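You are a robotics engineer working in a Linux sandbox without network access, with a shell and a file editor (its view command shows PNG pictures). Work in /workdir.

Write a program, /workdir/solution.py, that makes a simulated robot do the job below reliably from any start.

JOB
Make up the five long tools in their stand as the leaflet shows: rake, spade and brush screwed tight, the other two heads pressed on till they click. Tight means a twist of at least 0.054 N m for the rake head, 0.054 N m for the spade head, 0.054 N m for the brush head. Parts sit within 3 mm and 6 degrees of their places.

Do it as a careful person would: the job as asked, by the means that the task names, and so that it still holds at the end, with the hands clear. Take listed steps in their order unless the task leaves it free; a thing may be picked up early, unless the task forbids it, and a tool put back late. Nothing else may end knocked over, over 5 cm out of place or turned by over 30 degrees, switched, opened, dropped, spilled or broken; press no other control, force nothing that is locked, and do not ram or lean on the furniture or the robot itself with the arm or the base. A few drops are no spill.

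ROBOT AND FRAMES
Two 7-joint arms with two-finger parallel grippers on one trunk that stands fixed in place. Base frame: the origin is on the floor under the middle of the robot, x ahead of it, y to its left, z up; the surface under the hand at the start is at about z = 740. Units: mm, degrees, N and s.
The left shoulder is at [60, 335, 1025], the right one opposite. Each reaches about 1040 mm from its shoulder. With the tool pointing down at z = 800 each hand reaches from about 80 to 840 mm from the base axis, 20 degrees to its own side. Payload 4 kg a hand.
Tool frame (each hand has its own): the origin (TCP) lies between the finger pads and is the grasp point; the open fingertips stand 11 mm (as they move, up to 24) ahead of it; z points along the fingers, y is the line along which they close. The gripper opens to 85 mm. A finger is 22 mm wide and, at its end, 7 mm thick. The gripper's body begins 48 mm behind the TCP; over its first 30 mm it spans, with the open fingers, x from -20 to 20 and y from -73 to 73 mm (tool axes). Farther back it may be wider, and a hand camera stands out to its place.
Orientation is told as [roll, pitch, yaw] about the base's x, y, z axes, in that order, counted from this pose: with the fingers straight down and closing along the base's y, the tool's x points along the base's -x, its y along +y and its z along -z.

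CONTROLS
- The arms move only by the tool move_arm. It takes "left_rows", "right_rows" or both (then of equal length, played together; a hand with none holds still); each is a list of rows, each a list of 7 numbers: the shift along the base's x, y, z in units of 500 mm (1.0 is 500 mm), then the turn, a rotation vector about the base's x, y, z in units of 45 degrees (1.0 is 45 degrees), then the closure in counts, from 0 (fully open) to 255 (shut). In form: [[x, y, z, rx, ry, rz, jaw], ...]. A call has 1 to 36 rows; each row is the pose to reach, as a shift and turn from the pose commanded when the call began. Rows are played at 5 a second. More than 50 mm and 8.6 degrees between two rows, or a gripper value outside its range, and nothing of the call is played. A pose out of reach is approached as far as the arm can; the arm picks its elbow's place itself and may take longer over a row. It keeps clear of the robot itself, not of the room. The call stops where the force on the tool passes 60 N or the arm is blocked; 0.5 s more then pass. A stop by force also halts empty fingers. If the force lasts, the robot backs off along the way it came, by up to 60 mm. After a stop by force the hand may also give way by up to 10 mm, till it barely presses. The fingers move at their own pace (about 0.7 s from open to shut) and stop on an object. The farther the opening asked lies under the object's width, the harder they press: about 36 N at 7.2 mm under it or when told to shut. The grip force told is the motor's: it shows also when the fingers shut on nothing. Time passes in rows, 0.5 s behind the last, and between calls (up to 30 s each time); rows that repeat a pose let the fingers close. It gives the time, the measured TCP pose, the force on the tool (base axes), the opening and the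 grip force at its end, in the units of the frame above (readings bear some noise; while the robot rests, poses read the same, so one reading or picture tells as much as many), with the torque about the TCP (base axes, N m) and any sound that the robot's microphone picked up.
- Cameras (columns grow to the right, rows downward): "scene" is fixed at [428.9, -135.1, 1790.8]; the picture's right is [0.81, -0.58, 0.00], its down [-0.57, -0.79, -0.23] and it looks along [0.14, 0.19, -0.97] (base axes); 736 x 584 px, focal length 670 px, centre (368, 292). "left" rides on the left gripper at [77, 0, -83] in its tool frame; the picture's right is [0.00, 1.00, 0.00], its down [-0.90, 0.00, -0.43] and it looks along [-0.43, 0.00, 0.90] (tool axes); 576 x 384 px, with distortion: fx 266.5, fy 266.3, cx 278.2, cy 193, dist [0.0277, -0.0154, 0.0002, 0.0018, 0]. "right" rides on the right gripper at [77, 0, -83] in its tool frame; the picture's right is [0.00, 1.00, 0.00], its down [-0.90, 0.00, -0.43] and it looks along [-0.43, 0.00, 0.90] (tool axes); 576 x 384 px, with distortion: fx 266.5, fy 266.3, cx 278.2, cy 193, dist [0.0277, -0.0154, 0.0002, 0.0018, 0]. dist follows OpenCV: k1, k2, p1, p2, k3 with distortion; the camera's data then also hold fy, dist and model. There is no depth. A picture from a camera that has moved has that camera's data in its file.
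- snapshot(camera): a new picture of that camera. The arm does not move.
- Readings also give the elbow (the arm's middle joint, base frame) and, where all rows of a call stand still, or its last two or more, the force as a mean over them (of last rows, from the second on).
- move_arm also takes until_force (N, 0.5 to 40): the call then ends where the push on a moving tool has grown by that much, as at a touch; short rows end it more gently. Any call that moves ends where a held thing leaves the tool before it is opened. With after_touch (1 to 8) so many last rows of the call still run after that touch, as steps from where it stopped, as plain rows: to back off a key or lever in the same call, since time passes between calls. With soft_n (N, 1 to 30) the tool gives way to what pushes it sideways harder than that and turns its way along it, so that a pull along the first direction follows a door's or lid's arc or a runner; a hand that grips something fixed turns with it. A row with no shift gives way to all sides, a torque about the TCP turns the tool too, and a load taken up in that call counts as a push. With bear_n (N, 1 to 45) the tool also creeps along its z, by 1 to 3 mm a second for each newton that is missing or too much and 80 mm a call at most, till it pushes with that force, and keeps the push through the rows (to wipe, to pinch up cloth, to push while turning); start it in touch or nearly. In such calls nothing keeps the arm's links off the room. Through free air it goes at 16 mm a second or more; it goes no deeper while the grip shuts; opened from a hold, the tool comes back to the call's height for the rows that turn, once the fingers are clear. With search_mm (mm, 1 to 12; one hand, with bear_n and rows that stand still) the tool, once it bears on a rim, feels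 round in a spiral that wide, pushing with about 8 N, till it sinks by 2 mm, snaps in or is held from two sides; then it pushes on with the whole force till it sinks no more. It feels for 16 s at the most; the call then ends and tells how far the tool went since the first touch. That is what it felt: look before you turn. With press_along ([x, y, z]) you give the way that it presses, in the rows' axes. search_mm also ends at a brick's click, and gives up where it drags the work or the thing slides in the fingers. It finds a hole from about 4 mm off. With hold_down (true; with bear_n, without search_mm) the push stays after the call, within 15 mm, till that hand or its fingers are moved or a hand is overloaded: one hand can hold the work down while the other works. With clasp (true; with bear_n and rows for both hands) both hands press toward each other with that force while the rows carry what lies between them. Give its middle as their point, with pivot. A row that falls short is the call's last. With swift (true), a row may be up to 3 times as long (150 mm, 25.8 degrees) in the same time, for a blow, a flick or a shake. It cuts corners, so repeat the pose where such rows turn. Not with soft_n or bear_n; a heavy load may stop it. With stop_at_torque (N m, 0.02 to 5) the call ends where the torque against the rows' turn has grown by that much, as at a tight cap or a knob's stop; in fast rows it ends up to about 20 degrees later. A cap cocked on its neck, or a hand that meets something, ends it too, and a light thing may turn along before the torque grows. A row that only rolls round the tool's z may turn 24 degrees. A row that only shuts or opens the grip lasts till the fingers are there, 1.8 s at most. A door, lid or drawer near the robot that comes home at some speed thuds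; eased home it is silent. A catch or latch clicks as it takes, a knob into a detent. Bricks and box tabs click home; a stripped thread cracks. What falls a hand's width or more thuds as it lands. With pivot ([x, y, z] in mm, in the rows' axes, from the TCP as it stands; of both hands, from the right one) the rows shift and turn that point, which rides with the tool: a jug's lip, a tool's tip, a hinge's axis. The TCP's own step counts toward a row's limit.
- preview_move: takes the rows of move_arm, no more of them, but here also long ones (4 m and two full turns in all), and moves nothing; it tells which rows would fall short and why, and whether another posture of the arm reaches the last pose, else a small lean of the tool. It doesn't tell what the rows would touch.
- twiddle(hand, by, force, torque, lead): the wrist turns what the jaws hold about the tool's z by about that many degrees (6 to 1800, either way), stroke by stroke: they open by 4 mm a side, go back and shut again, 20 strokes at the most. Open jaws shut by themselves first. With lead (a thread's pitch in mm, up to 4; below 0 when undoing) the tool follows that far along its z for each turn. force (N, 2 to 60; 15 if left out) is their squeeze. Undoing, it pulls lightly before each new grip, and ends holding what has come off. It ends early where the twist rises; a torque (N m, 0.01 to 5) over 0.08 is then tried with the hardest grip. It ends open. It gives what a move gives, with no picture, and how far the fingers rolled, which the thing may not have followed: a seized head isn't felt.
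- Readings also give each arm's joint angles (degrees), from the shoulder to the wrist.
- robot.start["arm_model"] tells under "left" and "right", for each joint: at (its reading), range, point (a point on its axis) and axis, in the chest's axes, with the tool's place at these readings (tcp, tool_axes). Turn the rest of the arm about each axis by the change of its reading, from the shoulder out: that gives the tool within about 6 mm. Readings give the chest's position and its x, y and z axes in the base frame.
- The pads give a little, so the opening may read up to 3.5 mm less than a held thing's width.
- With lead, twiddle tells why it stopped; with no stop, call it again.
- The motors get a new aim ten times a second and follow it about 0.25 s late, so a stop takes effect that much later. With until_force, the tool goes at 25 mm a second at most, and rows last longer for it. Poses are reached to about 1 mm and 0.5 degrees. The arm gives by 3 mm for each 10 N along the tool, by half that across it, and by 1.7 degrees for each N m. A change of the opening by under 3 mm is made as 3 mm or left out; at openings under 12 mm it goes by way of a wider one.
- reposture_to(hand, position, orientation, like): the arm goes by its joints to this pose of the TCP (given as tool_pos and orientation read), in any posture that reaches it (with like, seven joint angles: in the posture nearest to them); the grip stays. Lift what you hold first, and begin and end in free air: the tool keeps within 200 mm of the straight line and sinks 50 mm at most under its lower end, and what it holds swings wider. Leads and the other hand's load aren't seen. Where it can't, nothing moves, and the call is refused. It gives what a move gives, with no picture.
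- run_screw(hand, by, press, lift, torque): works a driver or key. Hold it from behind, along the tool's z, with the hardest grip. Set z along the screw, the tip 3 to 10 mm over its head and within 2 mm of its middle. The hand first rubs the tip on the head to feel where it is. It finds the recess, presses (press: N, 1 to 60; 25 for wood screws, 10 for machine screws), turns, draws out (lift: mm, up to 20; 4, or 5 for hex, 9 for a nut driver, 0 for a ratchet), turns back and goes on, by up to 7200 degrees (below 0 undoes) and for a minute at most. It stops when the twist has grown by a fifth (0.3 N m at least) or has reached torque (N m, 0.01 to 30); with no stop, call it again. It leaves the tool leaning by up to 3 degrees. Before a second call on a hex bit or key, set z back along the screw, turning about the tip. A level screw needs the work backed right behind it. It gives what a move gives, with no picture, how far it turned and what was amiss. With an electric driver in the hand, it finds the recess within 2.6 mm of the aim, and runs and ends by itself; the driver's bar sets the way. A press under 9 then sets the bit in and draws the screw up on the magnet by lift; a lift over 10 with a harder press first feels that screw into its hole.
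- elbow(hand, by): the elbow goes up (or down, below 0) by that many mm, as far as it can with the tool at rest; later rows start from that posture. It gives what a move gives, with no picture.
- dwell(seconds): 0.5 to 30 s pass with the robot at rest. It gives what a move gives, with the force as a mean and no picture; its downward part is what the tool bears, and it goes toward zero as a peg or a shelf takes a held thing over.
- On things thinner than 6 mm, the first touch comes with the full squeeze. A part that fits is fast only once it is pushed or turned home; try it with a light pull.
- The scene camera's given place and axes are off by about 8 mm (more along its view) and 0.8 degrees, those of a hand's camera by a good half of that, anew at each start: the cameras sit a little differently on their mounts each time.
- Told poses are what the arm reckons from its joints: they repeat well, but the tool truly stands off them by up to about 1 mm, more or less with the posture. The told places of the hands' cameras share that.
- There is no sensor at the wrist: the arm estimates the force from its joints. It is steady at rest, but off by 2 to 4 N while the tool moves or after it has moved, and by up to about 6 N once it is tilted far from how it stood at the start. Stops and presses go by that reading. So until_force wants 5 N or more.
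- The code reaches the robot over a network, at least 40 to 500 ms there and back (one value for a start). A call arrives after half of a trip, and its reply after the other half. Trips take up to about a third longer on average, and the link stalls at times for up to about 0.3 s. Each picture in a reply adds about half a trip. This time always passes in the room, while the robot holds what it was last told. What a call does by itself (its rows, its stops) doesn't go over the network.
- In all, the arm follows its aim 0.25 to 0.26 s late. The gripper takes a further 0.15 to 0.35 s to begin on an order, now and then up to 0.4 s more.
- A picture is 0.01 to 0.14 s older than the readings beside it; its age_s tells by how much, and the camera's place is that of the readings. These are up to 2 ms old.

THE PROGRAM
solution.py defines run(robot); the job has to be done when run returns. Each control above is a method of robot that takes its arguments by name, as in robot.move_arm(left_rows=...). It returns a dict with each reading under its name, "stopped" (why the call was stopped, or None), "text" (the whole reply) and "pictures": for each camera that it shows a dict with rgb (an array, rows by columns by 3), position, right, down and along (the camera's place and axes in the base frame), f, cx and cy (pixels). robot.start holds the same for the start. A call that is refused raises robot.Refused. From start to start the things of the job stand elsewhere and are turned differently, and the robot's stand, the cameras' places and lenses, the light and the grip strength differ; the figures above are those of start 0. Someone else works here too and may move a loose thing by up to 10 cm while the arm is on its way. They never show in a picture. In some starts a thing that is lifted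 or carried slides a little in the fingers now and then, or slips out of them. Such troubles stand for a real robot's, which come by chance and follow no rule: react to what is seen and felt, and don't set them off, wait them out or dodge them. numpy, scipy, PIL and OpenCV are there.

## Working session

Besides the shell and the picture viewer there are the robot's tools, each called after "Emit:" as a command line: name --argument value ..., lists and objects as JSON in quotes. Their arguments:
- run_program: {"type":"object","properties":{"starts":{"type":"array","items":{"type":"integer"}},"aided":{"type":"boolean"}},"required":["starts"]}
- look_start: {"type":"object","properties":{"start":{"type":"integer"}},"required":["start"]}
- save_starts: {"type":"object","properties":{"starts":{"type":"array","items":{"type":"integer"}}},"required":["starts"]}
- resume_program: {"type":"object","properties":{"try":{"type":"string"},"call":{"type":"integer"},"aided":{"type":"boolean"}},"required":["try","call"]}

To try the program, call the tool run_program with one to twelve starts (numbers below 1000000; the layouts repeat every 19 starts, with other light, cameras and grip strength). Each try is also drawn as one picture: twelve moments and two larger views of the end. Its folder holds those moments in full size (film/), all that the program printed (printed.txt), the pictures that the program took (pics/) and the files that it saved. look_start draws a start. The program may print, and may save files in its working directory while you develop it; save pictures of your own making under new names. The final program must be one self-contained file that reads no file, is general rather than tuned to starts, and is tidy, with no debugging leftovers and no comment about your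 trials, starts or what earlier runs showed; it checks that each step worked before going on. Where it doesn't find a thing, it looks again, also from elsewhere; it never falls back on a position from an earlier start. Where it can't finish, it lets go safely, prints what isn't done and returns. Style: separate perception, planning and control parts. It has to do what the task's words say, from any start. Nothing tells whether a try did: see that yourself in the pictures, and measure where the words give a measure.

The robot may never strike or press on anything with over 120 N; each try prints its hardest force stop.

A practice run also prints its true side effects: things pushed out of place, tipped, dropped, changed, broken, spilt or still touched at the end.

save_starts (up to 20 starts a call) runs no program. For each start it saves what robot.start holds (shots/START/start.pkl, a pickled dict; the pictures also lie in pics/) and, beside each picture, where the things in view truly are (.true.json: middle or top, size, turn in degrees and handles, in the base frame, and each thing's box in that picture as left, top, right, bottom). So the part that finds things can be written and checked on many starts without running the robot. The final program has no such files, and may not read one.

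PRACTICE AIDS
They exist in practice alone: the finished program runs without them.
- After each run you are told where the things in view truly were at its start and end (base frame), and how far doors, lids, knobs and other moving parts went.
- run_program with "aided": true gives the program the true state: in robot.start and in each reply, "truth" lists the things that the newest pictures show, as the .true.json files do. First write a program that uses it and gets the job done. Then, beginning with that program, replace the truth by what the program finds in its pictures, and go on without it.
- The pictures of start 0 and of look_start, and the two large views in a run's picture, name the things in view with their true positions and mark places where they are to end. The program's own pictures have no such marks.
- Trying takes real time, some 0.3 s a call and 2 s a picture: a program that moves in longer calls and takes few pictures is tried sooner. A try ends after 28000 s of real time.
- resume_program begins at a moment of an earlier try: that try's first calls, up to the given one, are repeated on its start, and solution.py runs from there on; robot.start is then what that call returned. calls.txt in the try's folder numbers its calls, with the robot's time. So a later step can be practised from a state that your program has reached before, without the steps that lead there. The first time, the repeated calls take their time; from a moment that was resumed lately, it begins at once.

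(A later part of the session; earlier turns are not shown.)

```bash
cd /workdir; cat src/c1_hand.py; sed -n 1,215p src/c2_job.py
```

```text
# ======================================================================================================
# Control: one arm
# ======================================================================================================

class Mishap(Exception):
    """A step did not work out; it may be worth another go."""


class NoWay(Mishap):
    """An arm found no way, and has not moved into anything."""


class GivenUp(Exception):
    """There were too many mishaps."""


def jaw_for(opening):
    return float(np.interp(opening, [0.0, 18.5, 38.5, 85.0], [255.0, 200.0, 140.0, 0.0]))


class Hand:
    """One arm: its orders and its latest readings."""

    def __init__(self, robot, side):
        self.robot, self.side = robot, side
        self.chain = Chain(robot.start["arm_model"][side], np.array(robot.start["chest position"]))
        self.jaw, self.opening, self.load, self.grasp, self.fix = 0.0, 85.0, None, None, np.zeros(9)
        self.clicks = 0
        self._read(robot.start)
        self.aim = self.pose

    def _read(self, reply):
        side = self.side
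        self.pose = Pose(reply[f"{side}_tool_pos"] + self.fix[6:], from_rpy(reply[f"{side}_orientation"]))
        self.q = np.array(reply[f"{side}_joint angles"], float)
        self.width = reply[f"{side}_gripper_width"]
        self.force, self.torque = (np.array(reply[f"{side}_{name}"], float) for name in ("wrist_force", "torque"))
        self.clicks += any(sound in str(reply.get("heard")) for sound in ("snap", "click"))
        return reply

    def correct(self, fix):
        """Takes on a correction of the camera and of the arm's told place; see Picture."""
        self.pose, self.aim, self.fix = *(pose.shifted(fix[6:] - self.fix[6:]) for pose in (self.pose, self.aim)), fix

    def _play(self, rows, goal, **options):
        reply = self._read(self.robot.move_arm(**{f"{self.side}_rows": rows}, **options))
        strayed = np.linalg.norm(self.pose.p - goal.p) > 3.0
        self.aim = self.pose if reply["stopped"] or strayed else goal
        return reply

    def line(self, goal, step=25.0, turn_step=8.0, **options):
        """Moves straight to a pose; tells whether the call was stopped on the way."""
        shift, twist = self.aim.way_to(goal)
        count = int(np.clip(np.ceil(max(np.linalg.norm(shift) / step, np.linalg.norm(twist) / turn_step)), 1, 36))
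        rows = [[*(shift * k / count / 500), *(twist * k / count / 45), self.jaw] for k in range(1, count + 1)]
        return bool(self._play(rows, goal, **options)["stopped"])

    def go(self, goal, **options):
        """Moves straight to a pose that has to be reached."""
        for _ in range(2):
            if self.line(goal, **options):
                break
            if self.aim is goal:
                return
        raise Mishap(f"the {self.side} hand did not get where it should")

    def follow(self, *legs):
        """Goes through legs in one call. Each is an opening, which is set first, and the poses that come after."""
        rows, pose = [], self.aim
        for opening, poses in legs:
            self.opening, jaw, self.jaw = opening, self.jaw, jaw_for(opening)
            for pose in [pose] * (jaw != self.jaw) + poses + poses[-1:]:
                shift, twist = self.aim.way_to(pose)
                rows.append([*(shift / 500), *(twist / 45), self.jaw])
        if self._play(rows, pose)["stopped"] or np.linalg.norm(self.pose.p - pose.p) > 5.0:
            raise Mishap(f"the {self.side} hand did not get where it should")

    def trim(self, goal):
        """Takes out what is left of the way to a pose, by the readings."""
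        for _ in range(3):
            shift, twist = self.pose.way_to(goal)
            if np.linalg.norm(shift) < 0.7 and np.linalg.norm(twist) < 0.7:
                return
            self.go(Pose(self.aim.p + shift, goal.R @ self.pose.R.T @ self.aim.R))

    def sink(self, depth, force, step=3.0):
        """Goes down till it meets that force; tells whether it did."""
        return self.line(self.aim.shifted(-depth * Z), step=step, until_force=force)

    def open(self, opening):
        self.opening, self.load = opening, None
        self._set_jaw(jaw_for(opening))

    def shut(self):
        self._set_jaw(jaw_for(0.0))
        self.opening = self.width

    def _set_jaw(self, jaw):
        if jaw != self.jaw:
            self.jaw = jaw
            self._play([[0.0] * 6 + [jaw]], self.aim)

    def holds(self, kind):
        return -3.6 < self.width - kind.width < 2.5

    def twist_about(self, axis):
        """The torque that the hand reads about an upright axis through a point, in N m."""
        self._read(self.robot.dwell(seconds=0.5))
        return self.torque[2] + np.cross(self.pose.p - axis, self.force)[2] / 1000

    def swing(self, q):
        """Goes by the joints to a posture; tells whether the robot agreed to."""
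        self.aim = Pose(*self.chain.forward(q)[:2])
        try:
            reply = self.robot.reposture_to(hand=self.side, position=(self.aim.p - self.fix[6:]).tolist(),
                                            orientation=to_rpy(self.aim.R).tolist(), like=q.tolist())
        except self.robot.Refused:
            self.aim = self.pose
            return False
        if self._read(reply)["stopped"] or np.linalg.norm(self.pose.p - self.aim.p) > 5.0:
            self.aim = self.pose
            raise Mishap(f"the {self.side} arm was stopped on its way")
        return True

    def picture(self):
        self._read(self.robot.dwell(seconds=0.5))
        data = self.robot.snapshot(camera=self.side)["pictures"][self.side]
        return Picture(data, self.pose.shifted(-self.fix[6:]), self.width, self.fix)


# ======================================================================================================
# Control: both arms in the workplace
# ======================================================================================================

class Crew:
    """The two arms, of which one works at a time, and what they know of the workplace."""

    def __init__(self, robot):
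        self.hands = self.left, self.right = Hand(robot, "left"), Hand(robot, "right")
        self.world, self.busy, self.rests = World(), None, {}
        for hand in self.hands:
            poses = [Pose(np.array([440.0, hand.chain.shoulder[1] * share, 1170.0]), tool_axes(0.0))
                     for share in (0.95, 0.8)]
            self.rests[hand] = next(Planner(hand.chain, hand.q, self.world).look(poses))

    def other(self, hand):
        return self.left if hand is self.right else self.right

    def planner(self, hand, world=None):
        other = self.other(hand)
        return Planner(hand.chain, hand.q, world or self.world, arm_blocks(other.chain, self.rests[other]))

    def best(self, plan_with):
        """The cheaper of the two hands' plans, with the hand in place of the cost, or None."""
        plans = [(plan_with(self.planner(hand)), hand) for hand in self.hands]
        plans = [(plan[0] + 15.0 * (hand is not self.busy), hand, *plan[1:]) for plan, hand in plans if plan]
        return min(plans, key=lambda plan: plan[0])[1:] if plans else None

    def travel(self, hand, postures):
        """Goes through free air to the first of the postures to which there is a way."""
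        other = self.other(hand)
        if self.busy is other:
            self.park(other)
        self.busy = hand
        reach = Reach(hand.chain, obstacles(self.world) + arm_blocks(other.chain, other.q), hand.opening, hand.load)
        for q in islice(postures, 8):
            for stops in ([q], [self.rests[hand], q]):
                routes = [reach.route(start, goal) for start, goal in zip([hand.q] + stops, stops)]
                if None not in routes and all(hand.swing(leg) for leg in chain(*routes)):
                    return
        raise NoWay(f"the {hand.side} arm found no way")

    def park(self, hand):
        self.travel(hand, [self.rests[hand]])
        self.busy = None

    def look(self, poses, hand=None):
        """A picture from the first of the poses that the hand, or else either hand, can get to."""
        if hand is None:
            hands = sorted(self.hands, key=lambda hand: hand is not self.busy)
            hand = next((hand for hand in hands if any(True for _ in self.planner(hand).look(poses))), hands[0])
        self.travel(hand, self.planner(hand).look(poses))
        hand.open(85.0)
        return hand.picture()

    def looks(self, pose_lists, hand):
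        """A picture for each list of poses that the hand can get to one of."""
        pictures = []
        for poses in pose_lists:
            with suppress(NoWay):
                pictures.append(self.look(poses, hand))
        return pictures

    # ---- finding things

    def look_round(self, turn_number=0):
        """Each hand's pictures of the mat from above; every other time from other spots."""
        near, far, middle, wide = [(480.0, 720.0, 40.0, 260.0), (550.0, 790.0, -50.0, 230.0),
                                   (440.0, 650.0, 130.0, 250.0)][turn_number % 3]
        views = {}
        for hand in sorted(self.hands, key=lambda hand: hand is not self.busy):
            outer = min(middle + wide * np.sign(hand.chain.shoulder[1]), self.world.wall - 150.0)
            spots = [(near, outer), (far, outer), (far if hand is self.left else near, middle)]
            views[hand] = self.looks([[look_pose(np.array([x, y, TABLE]), height, 0.0, lean) for height in (350.0, 400.0)
                                       for lean in (STRAIGHT_DOWN, 18.0, 33.0, 10.0, 40.0)] for x, y in spots], hand)
        return views

    def locate_stand(self):
        """Looks round till the stand is found; gives the pictures."""
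        for turn_number in range(3):
            views = self.look_round(turn_number)
            stand = find_stand(views[self.left] + views[self.right])
            if stand is not None:
                self.world.stand = stand
                return views
        raise Mishap("the stand is nowhere to be seen")

    def survey(self):
        """Finds the stand, the cameras' true places, the bounds of the workplace and the parts."""
        for hand in self.hands:
            hand.correct(np.zeros(9))
            self.park(hand)
        views, seen = self.locate_stand(), {}
        pictures = views[self.left] + views[self.right]
        self.world = find_limits(pictures, self.world)
        for hand in sorted(self.hands, key=lambda hand: hand is not self.busy):
            stand, outward = self.world.stand, np.sign(hand.chain.shoulder[1])
            close = self.looks([[look_pose(stand.top, distance, stand.inward + outward * side * share, lean)
                                 for distance in (210.0, 250.0) for share in (1.0, 0.6, 0.0)]
                                for side, lean in ((25.0, 35.0), (0.0, 68.0), (-60.0, 40.0))], hand)
            seen[hand] = calibrate(views[hand] + close, stand)
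            if seen[hand] is None:
                raise Mishap(f"the {hand.side} camera did not get a good view of the stand")
        self.world.stand = mean_stand([stand for _, stand in seen.values()])
        for hand, (fix, stand) in seen.items():
            hand.correct(np.r_[fix, self.world.stand.top - stand.top])
            for picture in views[hand]:
                picture.correct(hand.fix)
        self.world = find_limits(pictures, self.world)
        self.locate_parts(pictures)

    def locate_parts(self, pictures):
        """Finds the parts that are not in the stand: doubtful ones from close by, missing ones from elsewhere."""
        wanted = [kind for panel in LEAFLET for kind, slot in panel if (kind.role, slot) not in self.world.fitted]
        visited, turn_numbers = [np.zeros(3)], [1, 2]
        while True:
            found = find_parts(pictures, self.world, wanted)
            self.world.loose = [part for _, part in found]
            doubtful = [part.middle for quality, part in found
                        if quality < CLEAR and np.linalg.norm(visited - part.middle, axis=1).min() > 50.0]
            if doubtful and len(visited) < 10:
                visited.append(doubtful[0])
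                poses = [look_pose(doubtful[0], distance, side, lean) for distance in (230.0, 300.0, 370.0)
                         for side in (0.0, 40.0, -40.0) for lean in (STRAIGHT_DOWN, 12.0, 40.0)]
                with suppress(Mishap):
                    pictures = pictures + [self.look(poses)]
            elif len(found) < len(wanted) and turn_numbers:
                pictures = sum(self.look_round(turn_numbers.pop(0)).values(), pictures)
            else:
                return

    def measure(self, picture, kind, slot):
        """How far above its home in the stand a part is, or None if the picture does not show it there."""
        stand = refit_stand(picture, self.world)
        if stand is None:
            return None
        self.world.stand = stand
        quality, height = refit_seated(picture, self.world, kind, slot)
        return height if quality > FAINT and -3.0 < height < 8.0 else None

    def inspect(self, kind, slot, hand=None):
        """Looks at a part's place in the stand, from a second side if need be; gives what `measure` gives."""
        for side in (0.0, 25.0):
            poses = [inspection(self.world.stand, slot, distance, side * way, lean)
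                     for distance in (235.0, 270.0) for way in (1, -1) for lean in (62.0, 54.0, 70.0)]
            height = self.measure(self.look(poses, hand), kind, slot)
            if height is not None:
                self.world.fitted.add((kind.role, slot))
                return height
        self.world.fitted.discard((kind.role, slot))
        return None

    # ---- taking and putting down

    def pick(self, part, hand, grasp, posture):
        """Has a close look at a part, lifts it, and sees that it is well held."""
        name = part.kind.name
        self.travel(hand, [posture])
        hand.open(grasp.opening)
        quality, seen = refit_loose(hand.picture(), self.world, part)
        if quality < FAIR:
            raise Mishap(f"the {name} is not where it was")
        self.world.loose = self.world.without(part).loose + [seen]
        grasp = grasp_of(seen, grasp.style)
        if self.planner(hand).pick(seen, grasp, 1.0) is None:
            raise Mishap(f"the {name} lies otherwise than planned for")
        near = grasp.pose.shifted(-30.0 * grasp.pose.R[:, 2])
        hand.go(grasp.hover)
        hand.go(near, step=15.0)
        hand.trim(near)
        if hand.line(hand.aim.shifted(grasp.pose.p - near.p), step=5.0, until_force=9.0):
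            hand.go(grasp.hover)
            raise Mishap(f"the fingers met something at the {name}")
        hand.shut()
        if hand.holds(part.kind):
            hand.load, hand.grasp, self.world = grasp.held, grasp, self.world.without(seen)
            hand.go(grasp.lifted, step=12.0)
            quality, held = refit_held(hand.picture(), hand.load)
            if hand.holds(part.kind) and quality > FAIR:
                hand.load = held
                return
        self.set_down(hand, grasp)
        raise Mishap(f"the fingers did not get the {name} as they should")

    def set_down(self, hand, grasp):
        """Lowers what the hand holds to the table, lets go and backs off."""
        if hand.width > 2.0 and hand.pose.p[2] > grasp.pose.p[2] + 2.0:
            hand.line(grasp.pose, step=4.0, until_force=8.0)
        hand.open(max(grasp.opening, hand.width + 8.0))
        hand.go(grasp.hover, step=15.0)

    def put_down(self, hand, suits):
        """Lays the held part on a free spot, if possible on one that suits."""
        planner = self.planner(hand)
        spots = chain(planner.put_down(hand.grasp, suits), planner.put_down(hand.grasp, lambda part: True))
        for part, grasp, posture in islice(spots, 5):
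            if hand.holds(part.kind):
                with suppress(NoWay):
                    self.travel(hand, [posture])
                    self.set_down(hand, grasp)
                    self.world.loose.append(part)
                    return
        raise Mishap("the part could not be put down")


# ======================================================================================================
# Control: the job
# ======================================================================================================

THREAD, TIGHT = 4 * 360.0, 0.054     # how far a head turns before it seats, and the twist asked for (N m)
FEELING = [(0, 0), (-1, 0), (1, 0), (0, 1), (0, -1), (-2, 0), (2, 0)]
```

```bash
cd /workdir; sed -n 215,470p src/c2_job.py
```

```text
class Job(Crew):
    def __init__(self, robot):
        super().__init__(robot)
        self.step, self.done, self.turned = None, set(), 0.0

    def run(self):
        try:
            self.persist(self.survey, recover=self.let_go)
            with suppress(GivenUp):
                self.persist(self.clear_the_way)
            for panel in LEAFLET:
                self.persist(lambda: self.work_through(panel), tries=10)
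        except GivenUp:
            print("Giving up.")
        finally:
            self.finish()

    def persist(self, action, recover=None, tries=4):
        """Does something; after each mishap, takes stock and goes on."""
        for number in range(tries):
            try:
                if number:
                    (recover or self.take_stock)()
                return action()
            except Mishap as mishap:
                print(f"Setback: {mishap}.")
        raise GivenUp

    def let_go(self):
        """Gets the working hand empty and out into free air."""
        hand = self.busy
        if hand is None:
            return
        reach = Reach(hand.chain, obstacles(self.world), hand.opening, hand.load)
        if hand.load is not None and hand.width > 2.0:
            if reach.hand_room([hand.pose]) < 5.0:
                hand.go(hand.aim.shifted(45.0 * Z), step=10.0)
            self.put_down(hand, self.fits_later)
        else:
            hand.open(max(hand.width, SCREW_OPENING))
            if reach.hand_room([hand.pose]) < 10.0:
                hand.go(hand.aim.shifted(-55.0 * hand.aim.R[:, 2]), step=15.0)

    def take_stock(self):
        self.let_go()
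        views = self.locate_stand()
        if self.step is not None:
            self.inspect(*self.step)
        self.locate_parts(views[self.left] + views[self.right])

    def finish(self):
        for action in (self.let_go, self.drop_load, *(partial(self.park, hand) for hand in self.hands)):
            with suppress(Mishap):
                action()
        missing = [f"the {kind.name} at the {COLOURS[slot]} dot" for panel in LEAFLET for kind, slot in panel
                   if (kind, slot) not in self.done]
        print("Not done: " + ", ".join(missing) + "." if missing else "All five tools are made up.")

    def drop_load(self):
        """As a last resort, sets a held part down on whatever is below it."""
        hand = self.busy
        if hand is not None and hand.load is not None:
            while hand.pose.p[2] > TABLE + 25.0 and not hand.sink(min(hand.pose.p[2] - TABLE - 20.0, 150.0), 8.0, 5.0):
                if hand.aim is hand.pose:
                    break
            hand.open(40.0)
            hand.go(hand.aim.shifted(-55.0 * hand.aim.R[:, 2]), step=15.0)

    # ---- the order of work

    def fits_later(self, part):
        """Whether a part could be fitted from where it is when its turn comes."""
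        number = next(n for n, panel in enumerate(LEAFLET) if part.kind in dict(panel))
        slot = 2 if part.kind is FERRULE else part.kind.slot
        left = [other for other in self.world.loose if any(other.kind in dict(panel) for panel in LEAFLET[number + 1:])]
        handles = {("handle", other) for other in SLOTS if other != slot or number > 0}
        later = replace(self.world, loose=left + [part], fitted=self.world.fitted | handles)
        return any(self.planner(hand, later).pick_and_fit(part, slot) for hand in self.hands)

    def move_one_of(self, parts):
        """Brings one of the parts to a better spot; tells whether a hand could get at any."""
        for part in parts:
            plan = self.best(lambda planner: planner.pick_to_move(part))
            if plan is not None:
                self.pick(part, *plan)
                self.put_down(plan[0], self.fits_later)
                return True
        return False

    def clear_the_way(self):
        """Brings out the parts that would be out of reach once the handles stand."""
        awkward = [part for part in self.world.loose if not self.fits_later(part)]
        while self.move_one_of(awkward):
            awkward = [part for part in awkward if part in self.world.loose]

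    def work_through(self, panel):
        """Does the steps of one panel of the leaflet, in whichever order their parts can be got at."""
        for _ in range(3 * len(panel)):
            steps = [step for step in panel if step not in self.done]
            if not steps:
                return
            if not any(self.make_up(*step) for step in steps):
                parts = [part for part in self.world.loose if part.kind in dict(steps)]
                if not parts:
                    raise Mishap(f"the {steps[0][0].name} is nowhere to be seen")
                hindering = sorted(self.world.loose, key=lambda other: gap_between(other, parts[0]))[1:2]
                if not self.move_one_of(parts + hindering):
                    raise Mishap(f"no hand can get at the {parts[0].kind.name}")
        raise Mishap("the work is not getting on")

    def make_up(self, kind, slot):
        """Does one step of the leaflet; tells whether there was a way to."""
        if (kind.role, slot) not in self.world.fitted:
            hole = self.world.stand.hole(slot)
            parts = sorted((p for p in self.world.loose if p.kind is kind), key=lambda p: np.linalg.norm(p.middle - hole))
            plans = ((part, self.best(lambda planner: planner.pick_and_fit(part, slot))) for part in parts)
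            part, plan = next(((part, plan) for part, plan in plans if plan is not None), (None, None))
            if plan is None:
                return False
            self.step = None
            self.pick(part, *plan)
            self.step, self.turned = (kind, slot), 0.0
            self.fit(plan[0], kind, slot)
        self.step = kind, slot
        if kind.screwed:
            self.screw(kind)
        elif kind.role == "head":
            self.press(kind)
        height = self.inspect(kind, slot)
        if height is None or height > 2.0:
            raise Mishap(f"the {kind.name} is not home")
        self.done.add(self.step)
        return True

    # ---- fitting

    def fit(self, hand, kind, slot):
        """Takes the held part to the stand and puts it in; if it does not go in, measures anew."""
        for distances in ((215.0, 250.0, 290.0), (250.0, 215.0, 290.0), (200.0, 230.0, 270.0)):
            fitting = self.sight(hand, kind, slot, distances)
            if fitting is not None and self.lower(hand, kind, fitting):
                hand.open(kind.width + 10.0)
                self.world.fitted.add((kind.role, slot))
                hand.go(hand.aim.shifted(fitting.withdrawn.p - fitting.home.p), step=15.0)
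                return
        raise Mishap(f"the {kind.name} did not go in")

    def sight(self, hand, kind, slot, distances):
        """Measures the held part and the stand in one picture; gives the way in, or None if the stand does not show."""
        plan = self.planner(hand).fit(hand.load, slot, distances)
        if plan is None:
            raise Mishap(f"the {kind.name} cannot be fitted as it is held")
        self.travel(hand, plan[2])
        picture = hand.picture()
        quality, held = refit_held(picture, hand.load)
        if not hand.holds(kind) or quality < FAIR:
            raise Mishap(f"the {kind.name} has slipped")
        stand = refit_stand(picture.behind(corners_of([held.carried_to(picture.tool)])), self.world)
        if stand is None:
            return None
        hand.load, self.world.stand = held, stand
        return Fitting.of(held, stand.seated(kind, slot), plan[1].swing)

    def lower(self, hand, kind, fitting):
        """Feels the part down into or onto its place, at spots round the one that was seen; tells whether it went."""
        depth, force, needed, pitch = {"handle": (14.0, 8.0, 8.0, 1.7), "ferrule": (22.0, 8.0, 16.0, 1.5),
                                       "head": (22.0, 13.0, 3.5, 2.4)}[kind.role]
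        rim, home = fitting.home.p[2] + fitting.drop, fitting.home.p[2]
        hand.go(fitting.approach, step=15.0, turn_step=5.0)
        hand.go(fitting.entry, step=15.0)
        for back, aside in FEELING:
            above = fitting.above.shifted(pitch * (back * fitting.away + aside * np.cross(Z, fitting.away)))
            hand.go(above, step=10.0)
            hand.trim(above)
            hand.sink(6.0 + depth, force)
            if not hand.holds(kind):
                raise Mishap(f"the {kind.name} has slipped")
            if home - 2.0 < hand.pose.p[2] < rim - needed:
                if kind.role != "head":
                    hand.sink(hand.pose.p[2] - home + 2.0, 10.0, step=5.0)
                return True
            hand.go(hand.aim.shifted((above.p[2] - hand.aim.p[2]) * Z), step=10.0)
        hand.go(fitting.entry)
        hand.go(fitting.approach)
        return False

    def come_to(self, head, plan_with):
        """Brings a hand before a head on its stud and has a look. Gives the hand, its plan and the head's home."""
        plan = self.best(plan_with)
        if plan is None:
            raise Mishap(f"no hand can get at the {head.name} on its handle")
        hand, move, postures = plan
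        self.travel(hand, postures)
        hand.open(85.0)
        if self.measure(hand.picture(), head, head.slot) is None and self.inspect(head, head.slot, hand) is None:
            raise Mishap(f"the {head.name} is not on its stud")
        self.travel(hand, postures)
        return hand, replace(move, axis=self.world.stand.seated(head, head.slot).pose.p)

    def press(self, head):
        """Presses a head on with the side of the shut fingers, till it clicks."""
        hand, press = self.come_to(head, lambda planner: planner.pressing(head))
        hand.shut()
        hand.go(press.entry, step=15.0, turn_step=5.0)
        hand.go(press.over, step=15.0)
        clicks = hand.clicks
        for force in (28.0, 38.0):
            if hand.clicks == clicks:
                hand.sink(15.0 + 1.3 * force, force, step=3.0)
                hand.go(press.over, step=10.0)
        hand.go(press.entry, step=15.0)

    def screw(self, head):
        """Turns a head stroke by stroke till it resists with the twist that is asked for."""
        hand, stroke = self.come_to(head, lambda planner: planner.screwing(head))
        hand.open(SCREW_OPENING)
        hand.go(stroke.entry, step=15.0, turn_step=5.0)
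        hand.go(stroke.at(0.5), step=12.0)
        hand.follow((SCREW_OPENING, stroke.through(0.5, 0.0)))
        forth, back = (0.0, stroke.through(0.0, 1.0)), (SCREW_OPENING, stroke.through(1.0, 0.0))
        firm, limit = 0, max(self.turned, THREAD) + 720.0
        while True:
            self.turned += stroke.angle
            if self.turned <= THREAD and self.turned % 360 > stroke.angle:
                hand.follow(forth, back)
                continue
            hand.follow(forth)
            gripped, twist = hand.holds(head), hand.twist_about(stroke.axis)
            hand.open(SCREW_OPENING)
            twist -= hand.twist_about(stroke.axis)
            note("twist", head.name, self.turned, round(twist, 3), gripped)
            firm = firm + 1 if twist > TIGHT and self.turned > THREAD else 0
            if firm == 2 or not gripped or self.turned > limit:
                break
            hand.follow(back)
        hand.follow((SCREW_OPENING, stroke.through(1.0, 0.5)))
        hand.go(stroke.entry, step=15.0)
        if firm < 2:
            raise Mishap(f"the {head.name} did not get tight")


def note(*what):
    pass


def run(robot):
    Job(robot).run()
```

```bash
cd /workdir/dev; cat drops.py logtail.py truthw.py build.py; cat mock.py
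```

```text
def _drop(self, kind, slot, rng):
    parts = [p for p in self.world.loose if p.kind is kind and any(p is q for q in self.fresh)]
    for part in parts:
        plan = self.best(lambda planner: planner.pick_and_fit(part, slot))
        if plan: break
    else:
        return
    hand = plan[0]
    self.pick(part, *plan)
    _, fitting, postures = self.planner(hand).fit(hand.load, slot)
    u = rng.uniform(0.1, 1.0)
    if u < 0.5:
        other = self.other(hand)
        legs = Reach(hand.chain, obstacles(self.world) + arm_blocks(other.chain, other.q), hand.opening, hand.load).route(hand.q, postures[0])
        at = rng.uniform(0.1, 1) * len(legs)
        for leg in legs[:int(at)]: hand.swing(leg)
        hand.swing(hand.q + (at % 1) * (legs[int(at)] - hand.q))
    else:
        self.travel(hand, postures)
        if u > 0.7: hand.go(between(hand.aim, fitting.approach, 11)[min(10, int((u - 0.7) * 100))], step=15.0, turn_step=5.0)
        if u > 0.8: hand.go(between(fitting.approach, fitting.entry, 11)[min(10, int((u - 0.8) * 75))], step=15.0)
    held = hand.load.carried_to(hand.pose)
    hand.open(kind.width + 4.0)
    hand.robot.dwell(seconds=2.0)
    hand.open(50.0)
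    hand.go(hand.aim.shifted(-60.0 * hand.aim.R[:, 2] + 30 * Z), step=15.0)
    self.look([look_pose(held.middle * [1, 1, 0] + [20, 0, TABLE], h, 0.0, lean) for h in (400.0, 350.0) for lean in (25.0, 35.0, 45.0)], hand)
    known = [p.middle for p in self.world.loose + self.world.in_stand()]
    new = [t for t in STATE["reply"]["truth"] if kind_named(t["name"]) and np.linalg.norm(np.array(known) - t["centre"], axis=1).min() > 9]
    note("DROP", kind.name, f"u {u:.2f} from", (self.world.stand.pose.local(held.middle) + [0, 0, 42]).round(), "->",
         [(t["name"][:7], (self.world.stand.pose.local(t["centre"]) + [0, 0, 42]).round().tolist(), t["tilt"]) for t in new])
    self.world.loose += [true_part(t) for t in new]


def _run(self):
    self.survey()
    rng = np.random.default_rng(int(abs(self.world.stand.top[0] * 1000)))
    self.fresh = list(self.world.loose)
    slots = rng.permutation(5)
    for slot in slots[:3]:
        with suppress(Mishap): self.make_up(HANDLES[slot], slot)
    steps = [(HANDLES[s], s) for s in slots[3:]] + [(k, rng.choice(slots[:3])) for k in [FERRULE] * 3 + HEADS]
    for i in [*(2 + rng.permutation(8))[:6], 0, 1]:
        try: _drop(self, *steps[i], rng)
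        except Mishap as m:
            note("mishap", m)
            with suppress(Mishap): self.let_go()
        except Exception: note(traceback.format_exc())
    for n in range(2): self.look_round(n)


Job.run = _run
import pickle, sys, time, traceback, json
LOG, CALLS, STATE, SNAPS = [], [], {"t": 0.0}, []
_T0 = time.process_time()
_TRACE = open("trace.txt", "w")
_print = print


def note(*what):
    _print(f"[{STATE['t']:.0f}s c{len(CALLS)} p{len(LOG)}]", *what, file=_TRACE, flush=True)


def print(*what):
    note("PRINT", *what)
    _print(f"{STATE['t']:.0f}", *[str(w)[:300] for w in what])


def dump(part):
    return None if part is None else (part.kind.name, part.pose.p, part.pose.R)


class Spy:
    def __init__(self, robot):
        self.robot, self.start, self.Refused = robot, robot.start, robot.Refused

    def __getattr__(self, name):
        def call(**k):
            try:
                reply = getattr(self.robot, name)(**k)
            except self.Refused as e:
                CALLS.append(dict(name=name, args=k, refused=str(e)))
                note("   refused", name, str(e)[:200])
                raise
            STATE["t"], STATE["reply"] = reply.get("time_s", STATE["t"]), reply
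            CALLS.append(dict(name=name, args=k, reply={a: b for a, b in reply.items() if a not in ("pictures", "truth")}))
            if reply.get("heard"): note("   heard", reply["heard"])
            if reply.get("stopped") and "until_force" not in k: note("   STOPPED", name, reply["stopped"])
            return reply
        return call


_picture0 = Hand.picture


def _picture(self):
    pic = _picture0(self)
    reply = STATE["reply"]
    data = reply["pictures"][self.side]
    pic.truth = reply.get("truth", [])
    names = [f.name for f in traceback.extract_stack()[:-1] if not f.name.startswith("<") and f.name not in ("look", "looks", "g")]
    f, w = sys._getframe(1), STATE["job"].world
    LOG.append(dict(tag=names[-1], side=self.side, data={k: v for k, v in data.items() if k != "rgb"}, p=self.pose.p - self.fix[6:], R=self.pose.R,
                    width=self.width, truth=pic.truth, fix=self.fix, load=dump(self.load), task=STATE.get("task"), call=len(CALLS),
                    part=dump(f.f_locals.get("part")) if isinstance(f.f_locals.get("part"), Part) else None,
                    loose=[dump(p) for p in w.loose], fitted=set(w.fitted),
                    stand=None if w.stand is None else (w.stand.top, w.stand.yaw), limits=(w.front, w.wall, w.border, w.leaflet)))
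    return pic


Hand.picture = _picture


def snap():
    job = STATE["job"]; w = job.world
    SNAPS.append(dict(call=len(CALLS), loose=[dump(p) for p in w.loose], fitted=set(w.fitted), stand=(w.stand.top, w.stand.yaw),
                      limits=(w.front, w.wall, w.border, w.leaflet), done=[(k.name, s) for k, s in job.done], busy=job.busy and job.busy.side,
                      hands={h.side: dict(jaw=h.jaw, opening=h.opening, fix=h.fix) for h in job.hands}))


def traced(cls, name, show=lambda *a: "", after=None):
    f = getattr(cls, name)
    def g(self, *a, **k):
        if name == "make_up": STATE["task"] = (a[0].name, a[1]); snap()
        if show: note(name, show(*a), f"cpu {time.process_time() - _T0:.0f}" if name in ("make_up", "take_stock", "clear_the_way") else "")
        r = f(self, *a, **k)
        if after: note("  ", name, "->", after(self, r, *a))
        return r
    setattr(cls, name, g)


def nearest(part, truth):
    ts = [t for t in truth if t["name"].split()[0] == part.kind.name.split()[0]]
    if not ts: return "no truth"
    t = min(ts, key=lambda t: np.linalg.norm(t["centre"] - part.middle))
    return f"err {(part.middle - t['centre']).round(1)} tilt {t['tilt']}"


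def seen_by(name, show):
    f = globals()[name]
    def g(*a, **k):
        r = f(*a, **k)
        note("    ", name, show(r, *a))
        return r
    globals()[name] = g


def stand_err(stand, truth):
    ts = [t for t in truth if t["name"] == "tool stand"]
    return "none" if stand is None else "" if not ts else f"err {(stand.top[:2] - ts[0]['centre'][:2]).round(1)} z {stand.top[2]:.1f} yaw {wrap(stand.yaw - ts[0]['yaw']):.1f}"


seen_by("refit_loose", lambda r, pic, w, part: f"q {r[0]:.2f} moved {(r[1].middle - part.middle).round(1)} {nearest(r[1], pic.truth)}")
seen_by("refit_held", lambda r, pic, held: f"q {r[0]:.2f} moved {(r[1].pose.p - held.pose.p).round(1)} {np.linalg.norm(held.pose.way_to(r[1].pose)[1]):.1f}deg w {pic.opening} {nearest(r[1].carried_to(pic.tool), pic.truth)}")
seen_by("refit_stand", lambda r, pic, w: stand_err(r, pic.truth))
seen_by("refit_seated", lambda r, pic, w, kind, slot: f"q {r[0]:.2f} h {r[1]:.1f} true {nearest(w.stand.seated(kind, slot), pic.truth)}")
seen_by("calibrate", lambda r, pics, stand: "none" if r is None else f"{len(pics)} pics fix {r[0].round(1)} {stand_err(r[1], pics[-1].truth)}")
seen_by("find_limits", lambda w, *a: f"front {w.front} wall {w.wall} border {w.border} leaflet {w.leaflet[0].round()} {w.leaflet[1:]}")
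seen_by("find_parts", lambda r, pics, w, wanted: f"{len(r)}/{len(wanted)} " + " ".join(
    f"{p.kind.name[:3]}:{q:.2f}" + ("" if min([np.linalg.norm(p.middle - t['centre']) for pic in pics for t in pic.truth if t['name'][:3] == p.kind.name[:3]] or [0]) < 8 else "(WRONG)") for q, p in r))
traced(Job, "make_up", lambda kind, slot: f"{kind.name} {slot}")
traced(Job, "fit", lambda hand, kind, slot: f"{kind.name} {slot}")
traced(Job, "pick", lambda part, hand, grasp, *a: f"{part.kind.name} {part.middle.round()} {hand.side} {np.round(grasp.style).tolist()}")
for _name in ("put_down", "screw", "press", "survey", "take_stock", "clear_the_way", "finish"):
    traced(Job, _name)
traced(Hand, "sink", None, lambda h, r, depth, force, *a: f"{'touch' if r else 'free'} of {depth:.1f} at {force} N: tcp {h.pose.p} f {h.force} w {h.width}"
       + ("" if h.load is None else f" base z {h.load.carried_to(h.pose).pose.p[2]:.1f}"))
_swing0 = Hand.swing


def _swing(self, q):
    ok = _swing0(self, q)
    if ok and np.abs(self.q - q).max() > 15: note("   other posture", self.side, self.q.round(), q.round())
    return ok


Hand.swing = _swing
_init0 = Job.__init__


def _init(self, robot):
    STATE["job"] = self
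    _init0(self, robot)


Job.__init__ = _init
_run0 = run


def run(robot):
    try:
        _run0(Spy(robot))
    except Exception:
        _print(traceback.format_exc()[-1500:])
    finally:
        print(f"end, cpu {time.process_time() - _T0:.0f}, {len(LOG)} pictures")
        pickle.dump(LOG, open("log.pkl", "wb"))
        pickle.dump((CALLS, SNAPS, robot.start.get("arm_model")), open("calls.pkl", "wb"))
def kind_named(name):
    for k in HANDLES + HEADS + [FERRULE]:
        if k.name.split()[0] == name.split()[0]:
            return k


def true_part(t):
    kind = kind_named(t["name"])
    c = np.array(t["centre"], float)
    if t["tilt"] < 30 or (kind is FERRULE and t["tilt"] > 150):
        if kind is FERRULE and c[2] < 750: c[2] = 747.5
        return Part.standing(kind, c - Z * kind.length / 2)
    direction = t["yaw"] + (90 if kind.role == "handle" else -90)
    if abs(t["tilt"] - 90 + kind.rest[1]) > 3 or c[2] > 755:
        R = turn(Z, direction) @ turn(Y, t["tilt"])
        return Part(kind, Pose(c - R[:, 2] * kind.length / 2, R))
    return Part.lying(kind, c, direction)


def true_stand(things):
    for t in things:
        if t["name"] == "tool stand":
            return Stand(np.array([*t["centre"][:2], 782.0]), t["yaw"])


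def true_loose(things):
    return [true_part(t) for t in things if kind_named(t["name"]) and t["centre"][2] < 765]
import sys
order=['a_geom','b_things','s1_picture','s2_stand','s3_room','s4_parts','p1_space','kin','p2_motion','p3_plans','c1_hand','c2_job']
import os
def source(tails=()):
    s=''.join(open(f'/workdir/src/{n}.py').read() for n in order if os.path.exists(f'/workdir/src/{n}.py'))
    for t in tails: s+='\n\n'+open(f'/workdir/dev/{t}.py').read()
    return s
if __name__=='__main__':
    s=source(sys.argv[1:]); compile(s,'solution.py','exec'); open('/workdir/solution.py','w').write(s)
    open('/workdir/dev/sol.py','w').write(source())
    print(len(s.splitlines()),'lines')
import sol, pickle, json, glob, sys, time, traceback
from sol import *
exec(open('/workdir/dev/truthw.py').read())
def setup(n,seed=0):
    rng=np.random.default_rng(n+100*seed)
    start=pickle.load(open(f'/workdir/shots/{n}/start.pkl','rb'))
    th={}
    for f in glob.glob(f'/workdir/shots/{n}/pics/*.true.json'):
        for t in json.load(open(f))['things']: th[(t['name'],tuple(t['centre']))]=t
    th=list(th.values()); loose=true_loose(th); st=true_stand(th)
    loose=[Part.lying(p.kind,p.middle,rng.uniform(0,360)) if p.kind in (TAMPER,) or (seed and p.kind.role=='head') else p for p in loose]
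    lf=[t for t in th if t['name']=='leaflet']
    if lf:
        lean=wrap(2*(lf[0]['yaw']+90))/2; leaflet=((np.array(lf[0]['centre'])-97*heading(lean))[:2],lean,220.)
    else: leaflet=(np.array([st.top[0]+190,st.top[1]+70]),0.,220.)
    lim=dict(front=min(p.middle[0] if p.kind.role!='handle' else p.pose.p[0] for p in loose)-12,wall=max(490,st.top[1]+480),border=st.top[1]-320,leaflet=leaflet)
    return start,st,loose,lim
class R:
    class Refused(Exception): pass
def go(n,seed=0,verbose=False):
    start,st,loose,lim=setup(n,seed); robot=R(); robot.start=start; T=dict(t=0.0,ev=[])
    def _play(h,rows,goal,**o):
        q,ok=h.chain.settle(T.get('q'+h.side,h.q),goal,30); T['t']+=0.2*len(rows)+0.8
        if (not ok or h.chain.slack(q)<0) and T['ev'][-1:]!=['UNREACH']: T['ev'].append('UNREACH')
        h.q=q;h.pose=h.aim=goal;h.width=h.opening if h.jaw<255 else T['w']; return dict(stopped=None)
    def swing(h,q): T['t']+=np.abs(q-h.q).max()/20+1; h.q=T['q'+h.side]=q;h.pose=h.aim=Pose(*h.chain.forward(q)[:2]);return True
    class Pic:
        def __init__(s,h): s.tool=h.pose
        def correct(s,f): pass
        def behind(s,*a): return s
    Hand._play=_play;Hand.swing=swing;Hand.picture=lambda h:Pic(h);Hand.twist_about=lambda h,a:0.2*(h.jaw==255)
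    sol.find_stand=lambda p:st; sol.calibrate=lambda p,s:(np.zeros(6),s); sol.find_limits=lambda p,w:replace(w,**lim)
    def fp(p,w,wanted):
        if not T.get('seen'): T['seen']=1; return [(0.7,x) for x in loose]
        return [(0.7,x) for x in w.loose]
    sol.find_parts=fp; sol.refit_stand=lambda p,w:w.stand; sol.refit_held=lambda p,h:(0.7,h)
    def rl(p,w,part): T['w']=part.kind.width; return 0.7,part
    sol.refit_loose=rl; sol.refit_seated=lambda p,w,k,s:(0.6,0.0) if (k.role,s) in w.fitted else (0,0)
    class J(Job):
        def lower(s,h,k,f): h.go(f.home); return True
        def pick(s,part,h,g,q): T['ev'].append(f"{part.kind.name[:3]}:{h.side[0]}"+(f"{g.style[1]:.0f}" if g.style[1] not in (-12,38) else '')); Job.pick(s,part,h,g,q)
        def put_down(s,h,f): T['ev'].append('DOWN'); Job.put_down(s,h,f)
        def screw(s,k): T['w']=13.5; p=s.best(lambda pl:pl.screwing(k)); T['ev'].append(f'scr:{p and p[0].side[0]}{p and p[1].angle:.0f}' if p else 'NOSCREW'); Job.screw(s,k)
    t0=time.time(); sol.print=lambda *a:T['ev'].append(' '.join(map(str,a)))
    try: J(robot).run()
    except Exception: traceback.print_exc()
    print(n,len(loose),'sim %d cpu %d'%(T['t'],time.time()-t0),' '.join(T['ev']).replace('Setback: ','!').replace('All five tools are made up.','OK')[:330],flush=True)
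if __name__=='__main__':
    for n in map(int,sys.argv[2:]): go(n,int(sys.argv[1]))
```

```bash
cd /workdir; for s in 4 5 6 7 8 9 10 11; do echo "== $s"; sed -e 's/\[ */[/g; s/  */ /g' runs/025_start$s/trace.txt | cut -c1-190 | grep -i -E "DROP|Mishap|Setback|Error|left the" ; done; wc dev/m2.txt
```

```text
== 4
[365s c179 p27] DROP ferrule u 0.74 from [110. -61. 150.] -> [('ferrule', [109.0, -60.0, 7.0], 0)]
[408s c203 p30] DROP ferrule u 0.64 from [-110. -70. 121.] -> [('ferrule', [-177.0, -90.0, 8.0], 90)]
[486s c237 p33] DROP rake u 0.79 from [-110. -55. 190.] -> [('rake he', [-88.0, -90.0, 7.0], 90)]
[534s c261 p36] DROP spade u 0.42 from [95. -85. 97.] -> [('spade h', [101.0, -70.0, 10.0], 84)]
[577s c285 p39] DROP ferrule u 0.35 from [-136. -190. 79.] -> [('ferrule', [-133.0, -146.0, 8.0], 90)]
[629s c311 p42] DROP yellow handle u 0.75 from [-54. -67. 126.] -> [('yellow ', [-55.0, -47.0, 41.0], 64)]
[668s c332 p45] DROP green handle u 0.49 from [116. -88. 79.] -> [('green t', [152.0, -54.0, 8.0], 90)]
== 5
[313s c188 p27] DROP spade u 0.56 from [109. -83. 118.] -> [('spade h', [134.0, -79.0, 6.0], 99)]
[354s c215 p30] DROP ferrule u 0.17 from [-83. 152. 120.] -> [('ferrule', [50.0, 145.0, 9.0], 90)]
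[404s c243 p33] DROP brush u 0.63 from [110. -88. 113.] -> [('brush h', [77.0, -96.0, 14.0], 107)]
[442s c267 p36] DROP wiper u 0.65 from [109. -87. 119.] -> [('brush h', [57.0, -140.0, 8.0], 89), ('wiper h', [172.0, -129.0, 9.0], 90)]
[476s c291 p39] DROP ferrule u 0.35 from [-93. -68. 103.] -> [('ferrule', [-79.0, -73.0, 9.0], 90)]
== 6
[239s c137 p21] DROP tamper u 0.82 from [110. -41. 207.] -> [('white t', [-87.0, -145.0, 8.0], 90), ('tamper ', [83.0, 40.0, 53.0], 83)]
[276s c160 p24] DROP brush u 0.39 from [37. -108. 92.] -> []
[315s c185 p27] DROP ferrule u 0.54 from [-56. -69. 120.] -> [('ferrule', [-55.0, -72.0, 7.0], 0)]
[362s c212 p30] DROP spade u 0.90 from [56. -8. 212.] -> [('spade h', [90.0, -4.0, 55.0], 77)]
[400s c236 p32] mishap the right arm found no way
[435s c260 p35] DROP green handle u 0.43 from [106. -260. 97.] -> [('green t', [134.0, -436.0, -706.0], 70), ('rake he', [-188.0, -56.0, 5.0], 101)]
[472s c283 p37] mishap the right arm found no way
== 7
== 8
[310s c182 p27] DROP wiper u 0.93 from [55. 3. 209.] -> [('wiper h', [92.0, 69.0, 23.0], 180)]
[362s c210 p30] DROP ferrule u 0.58 from [111. -87. 104.] -> [('ferrule', [127.0, -90.0, 7.0], 180)]
[427s c243 p33] DROP brush u 0.78 from [1. -55. 188.] -> [('brush h', [-13.0, -73.0, 7.0], 89)]
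[472s c268 p36] DROP tamper u 0.17 from [65. -58. 116.] -> [('tamper ', [100.0, -63.0, 12.0], 83)]
[525s c295 p39] DROP rake u 0.68 from [111. -85. 115.] -> [('rake he', [137.0, -66.0, 6.0], 96), ('tamper ', [93.0, -69.0, 12.0], 83)]
[574s c323 p42] DROP ferrule u 0.54 from [55. -71. 120.] -> [('ferrule', [32.0, -71.0, 8.0], 90)]
[606s c345 p45] DROP red handle u 0.10 from [71. -238. 87.] -> [('red too', [55.0, -246.0, 8.0], 90)]
== 9
[298s c180 p27] DROP spade u 0.47 from [80. -68. 117.] -> [('spade h', [82.0, -101.0, 5.0], 99)]
[361s c218 p30] DROP ferrule u 0.79 from [-110. -50. 180.] -> [('ferrule', [-91.0, -51.0, 8.0], 90)]
[398s c242 p33] DROP rake u 0.46 from [-37. -84. 96.] -> [('rake he', [-69.0, -61.0, 9.0], 84)]
[439s c267 p36] DROP brush u 0.79 from [27. -43. 197.] -> [('brush h', [24.0, -93.0, 7.0], 89)]
[475s c292 p39] DROP ferrule u 0.81 from [-0. -47. 193.] -> []
[486s c299 p40] mishap the white handle is not where it was
[524s c325 p43] DROP yellow handle u 0.46 from [-54. -97. 115.] -> [('yellow ', [-67.0, -46.0, 42.0], 63)]
== 10
[409s c234 p40] DROP rake u 0.43 from [172. -121. 64.] -> [('ferrule', [-155.0, -206.0, 7.0], 0), ('rake he', [188.0, -185.0, 10.0], 82)]
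[442s c257 p43] DROP tamper u 0.23 from [111. -71. 102.] -> [('tamper ', [322.0, -177.0, 12.0], 83)]
[468s c276 p45] mishap the right arm found no way
[498s c295 p47] mishap the right arm found no way
[536s c319 p50] DROP brush u 0.31 from [129. -143. 77.] -> [('ferrule', [-138.0, -121.0, 7.0], 180), ('ferrule', [-141.0, -139.0, 7.0], 0), ('brush h', [128.0, -157.0, 20.0], 180)]
[580s c346 p53] DROP blue handle u 0.40 from [56. -86. 100.] -> [('blue to', [64.0, -51.0, 40.0], 65)]
[608s c367 p56] DROP white handle u 0.12 from [45. -158. 68.] -> [('white t', [51.0, -149.0, 8.0], 90)]
== 11
[270s c144 p26] DROP ferrule u 0.20 from [-36. -67. 99.] -> [('ferrule', [-27.0, -61.0, 7.0], 180)]
[305s c167 p29] DROP rake u 0.31 from [200. -98. 107.] -> [('rake he', [190.0, -134.0, 5.0], 101)]
[385s c208 p32] DROP ferrule u 0.86 from [109. -25. 193.] -> [('ferrule', [112.0, -25.0, 49.0], 0)]
[423s c231 p35] DROP ferrule u 0.39 from [-23. -59. 111.] -> [('ferrule', [1.0, -82.0, 7.0], 180)]
[471s c257 p38] DROP brush u 0.36 from [270. -97. 68.] -> [('brush h', [266.0, -101.0, 20.0], 180)]
[520s c284 p41] DROP blue handle u 0.60 from [55. -89. 113.] -> [('blue to', [54.0, -47.0, 42.0], 64)]
   6  291 1524 dev/m2.txt
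```

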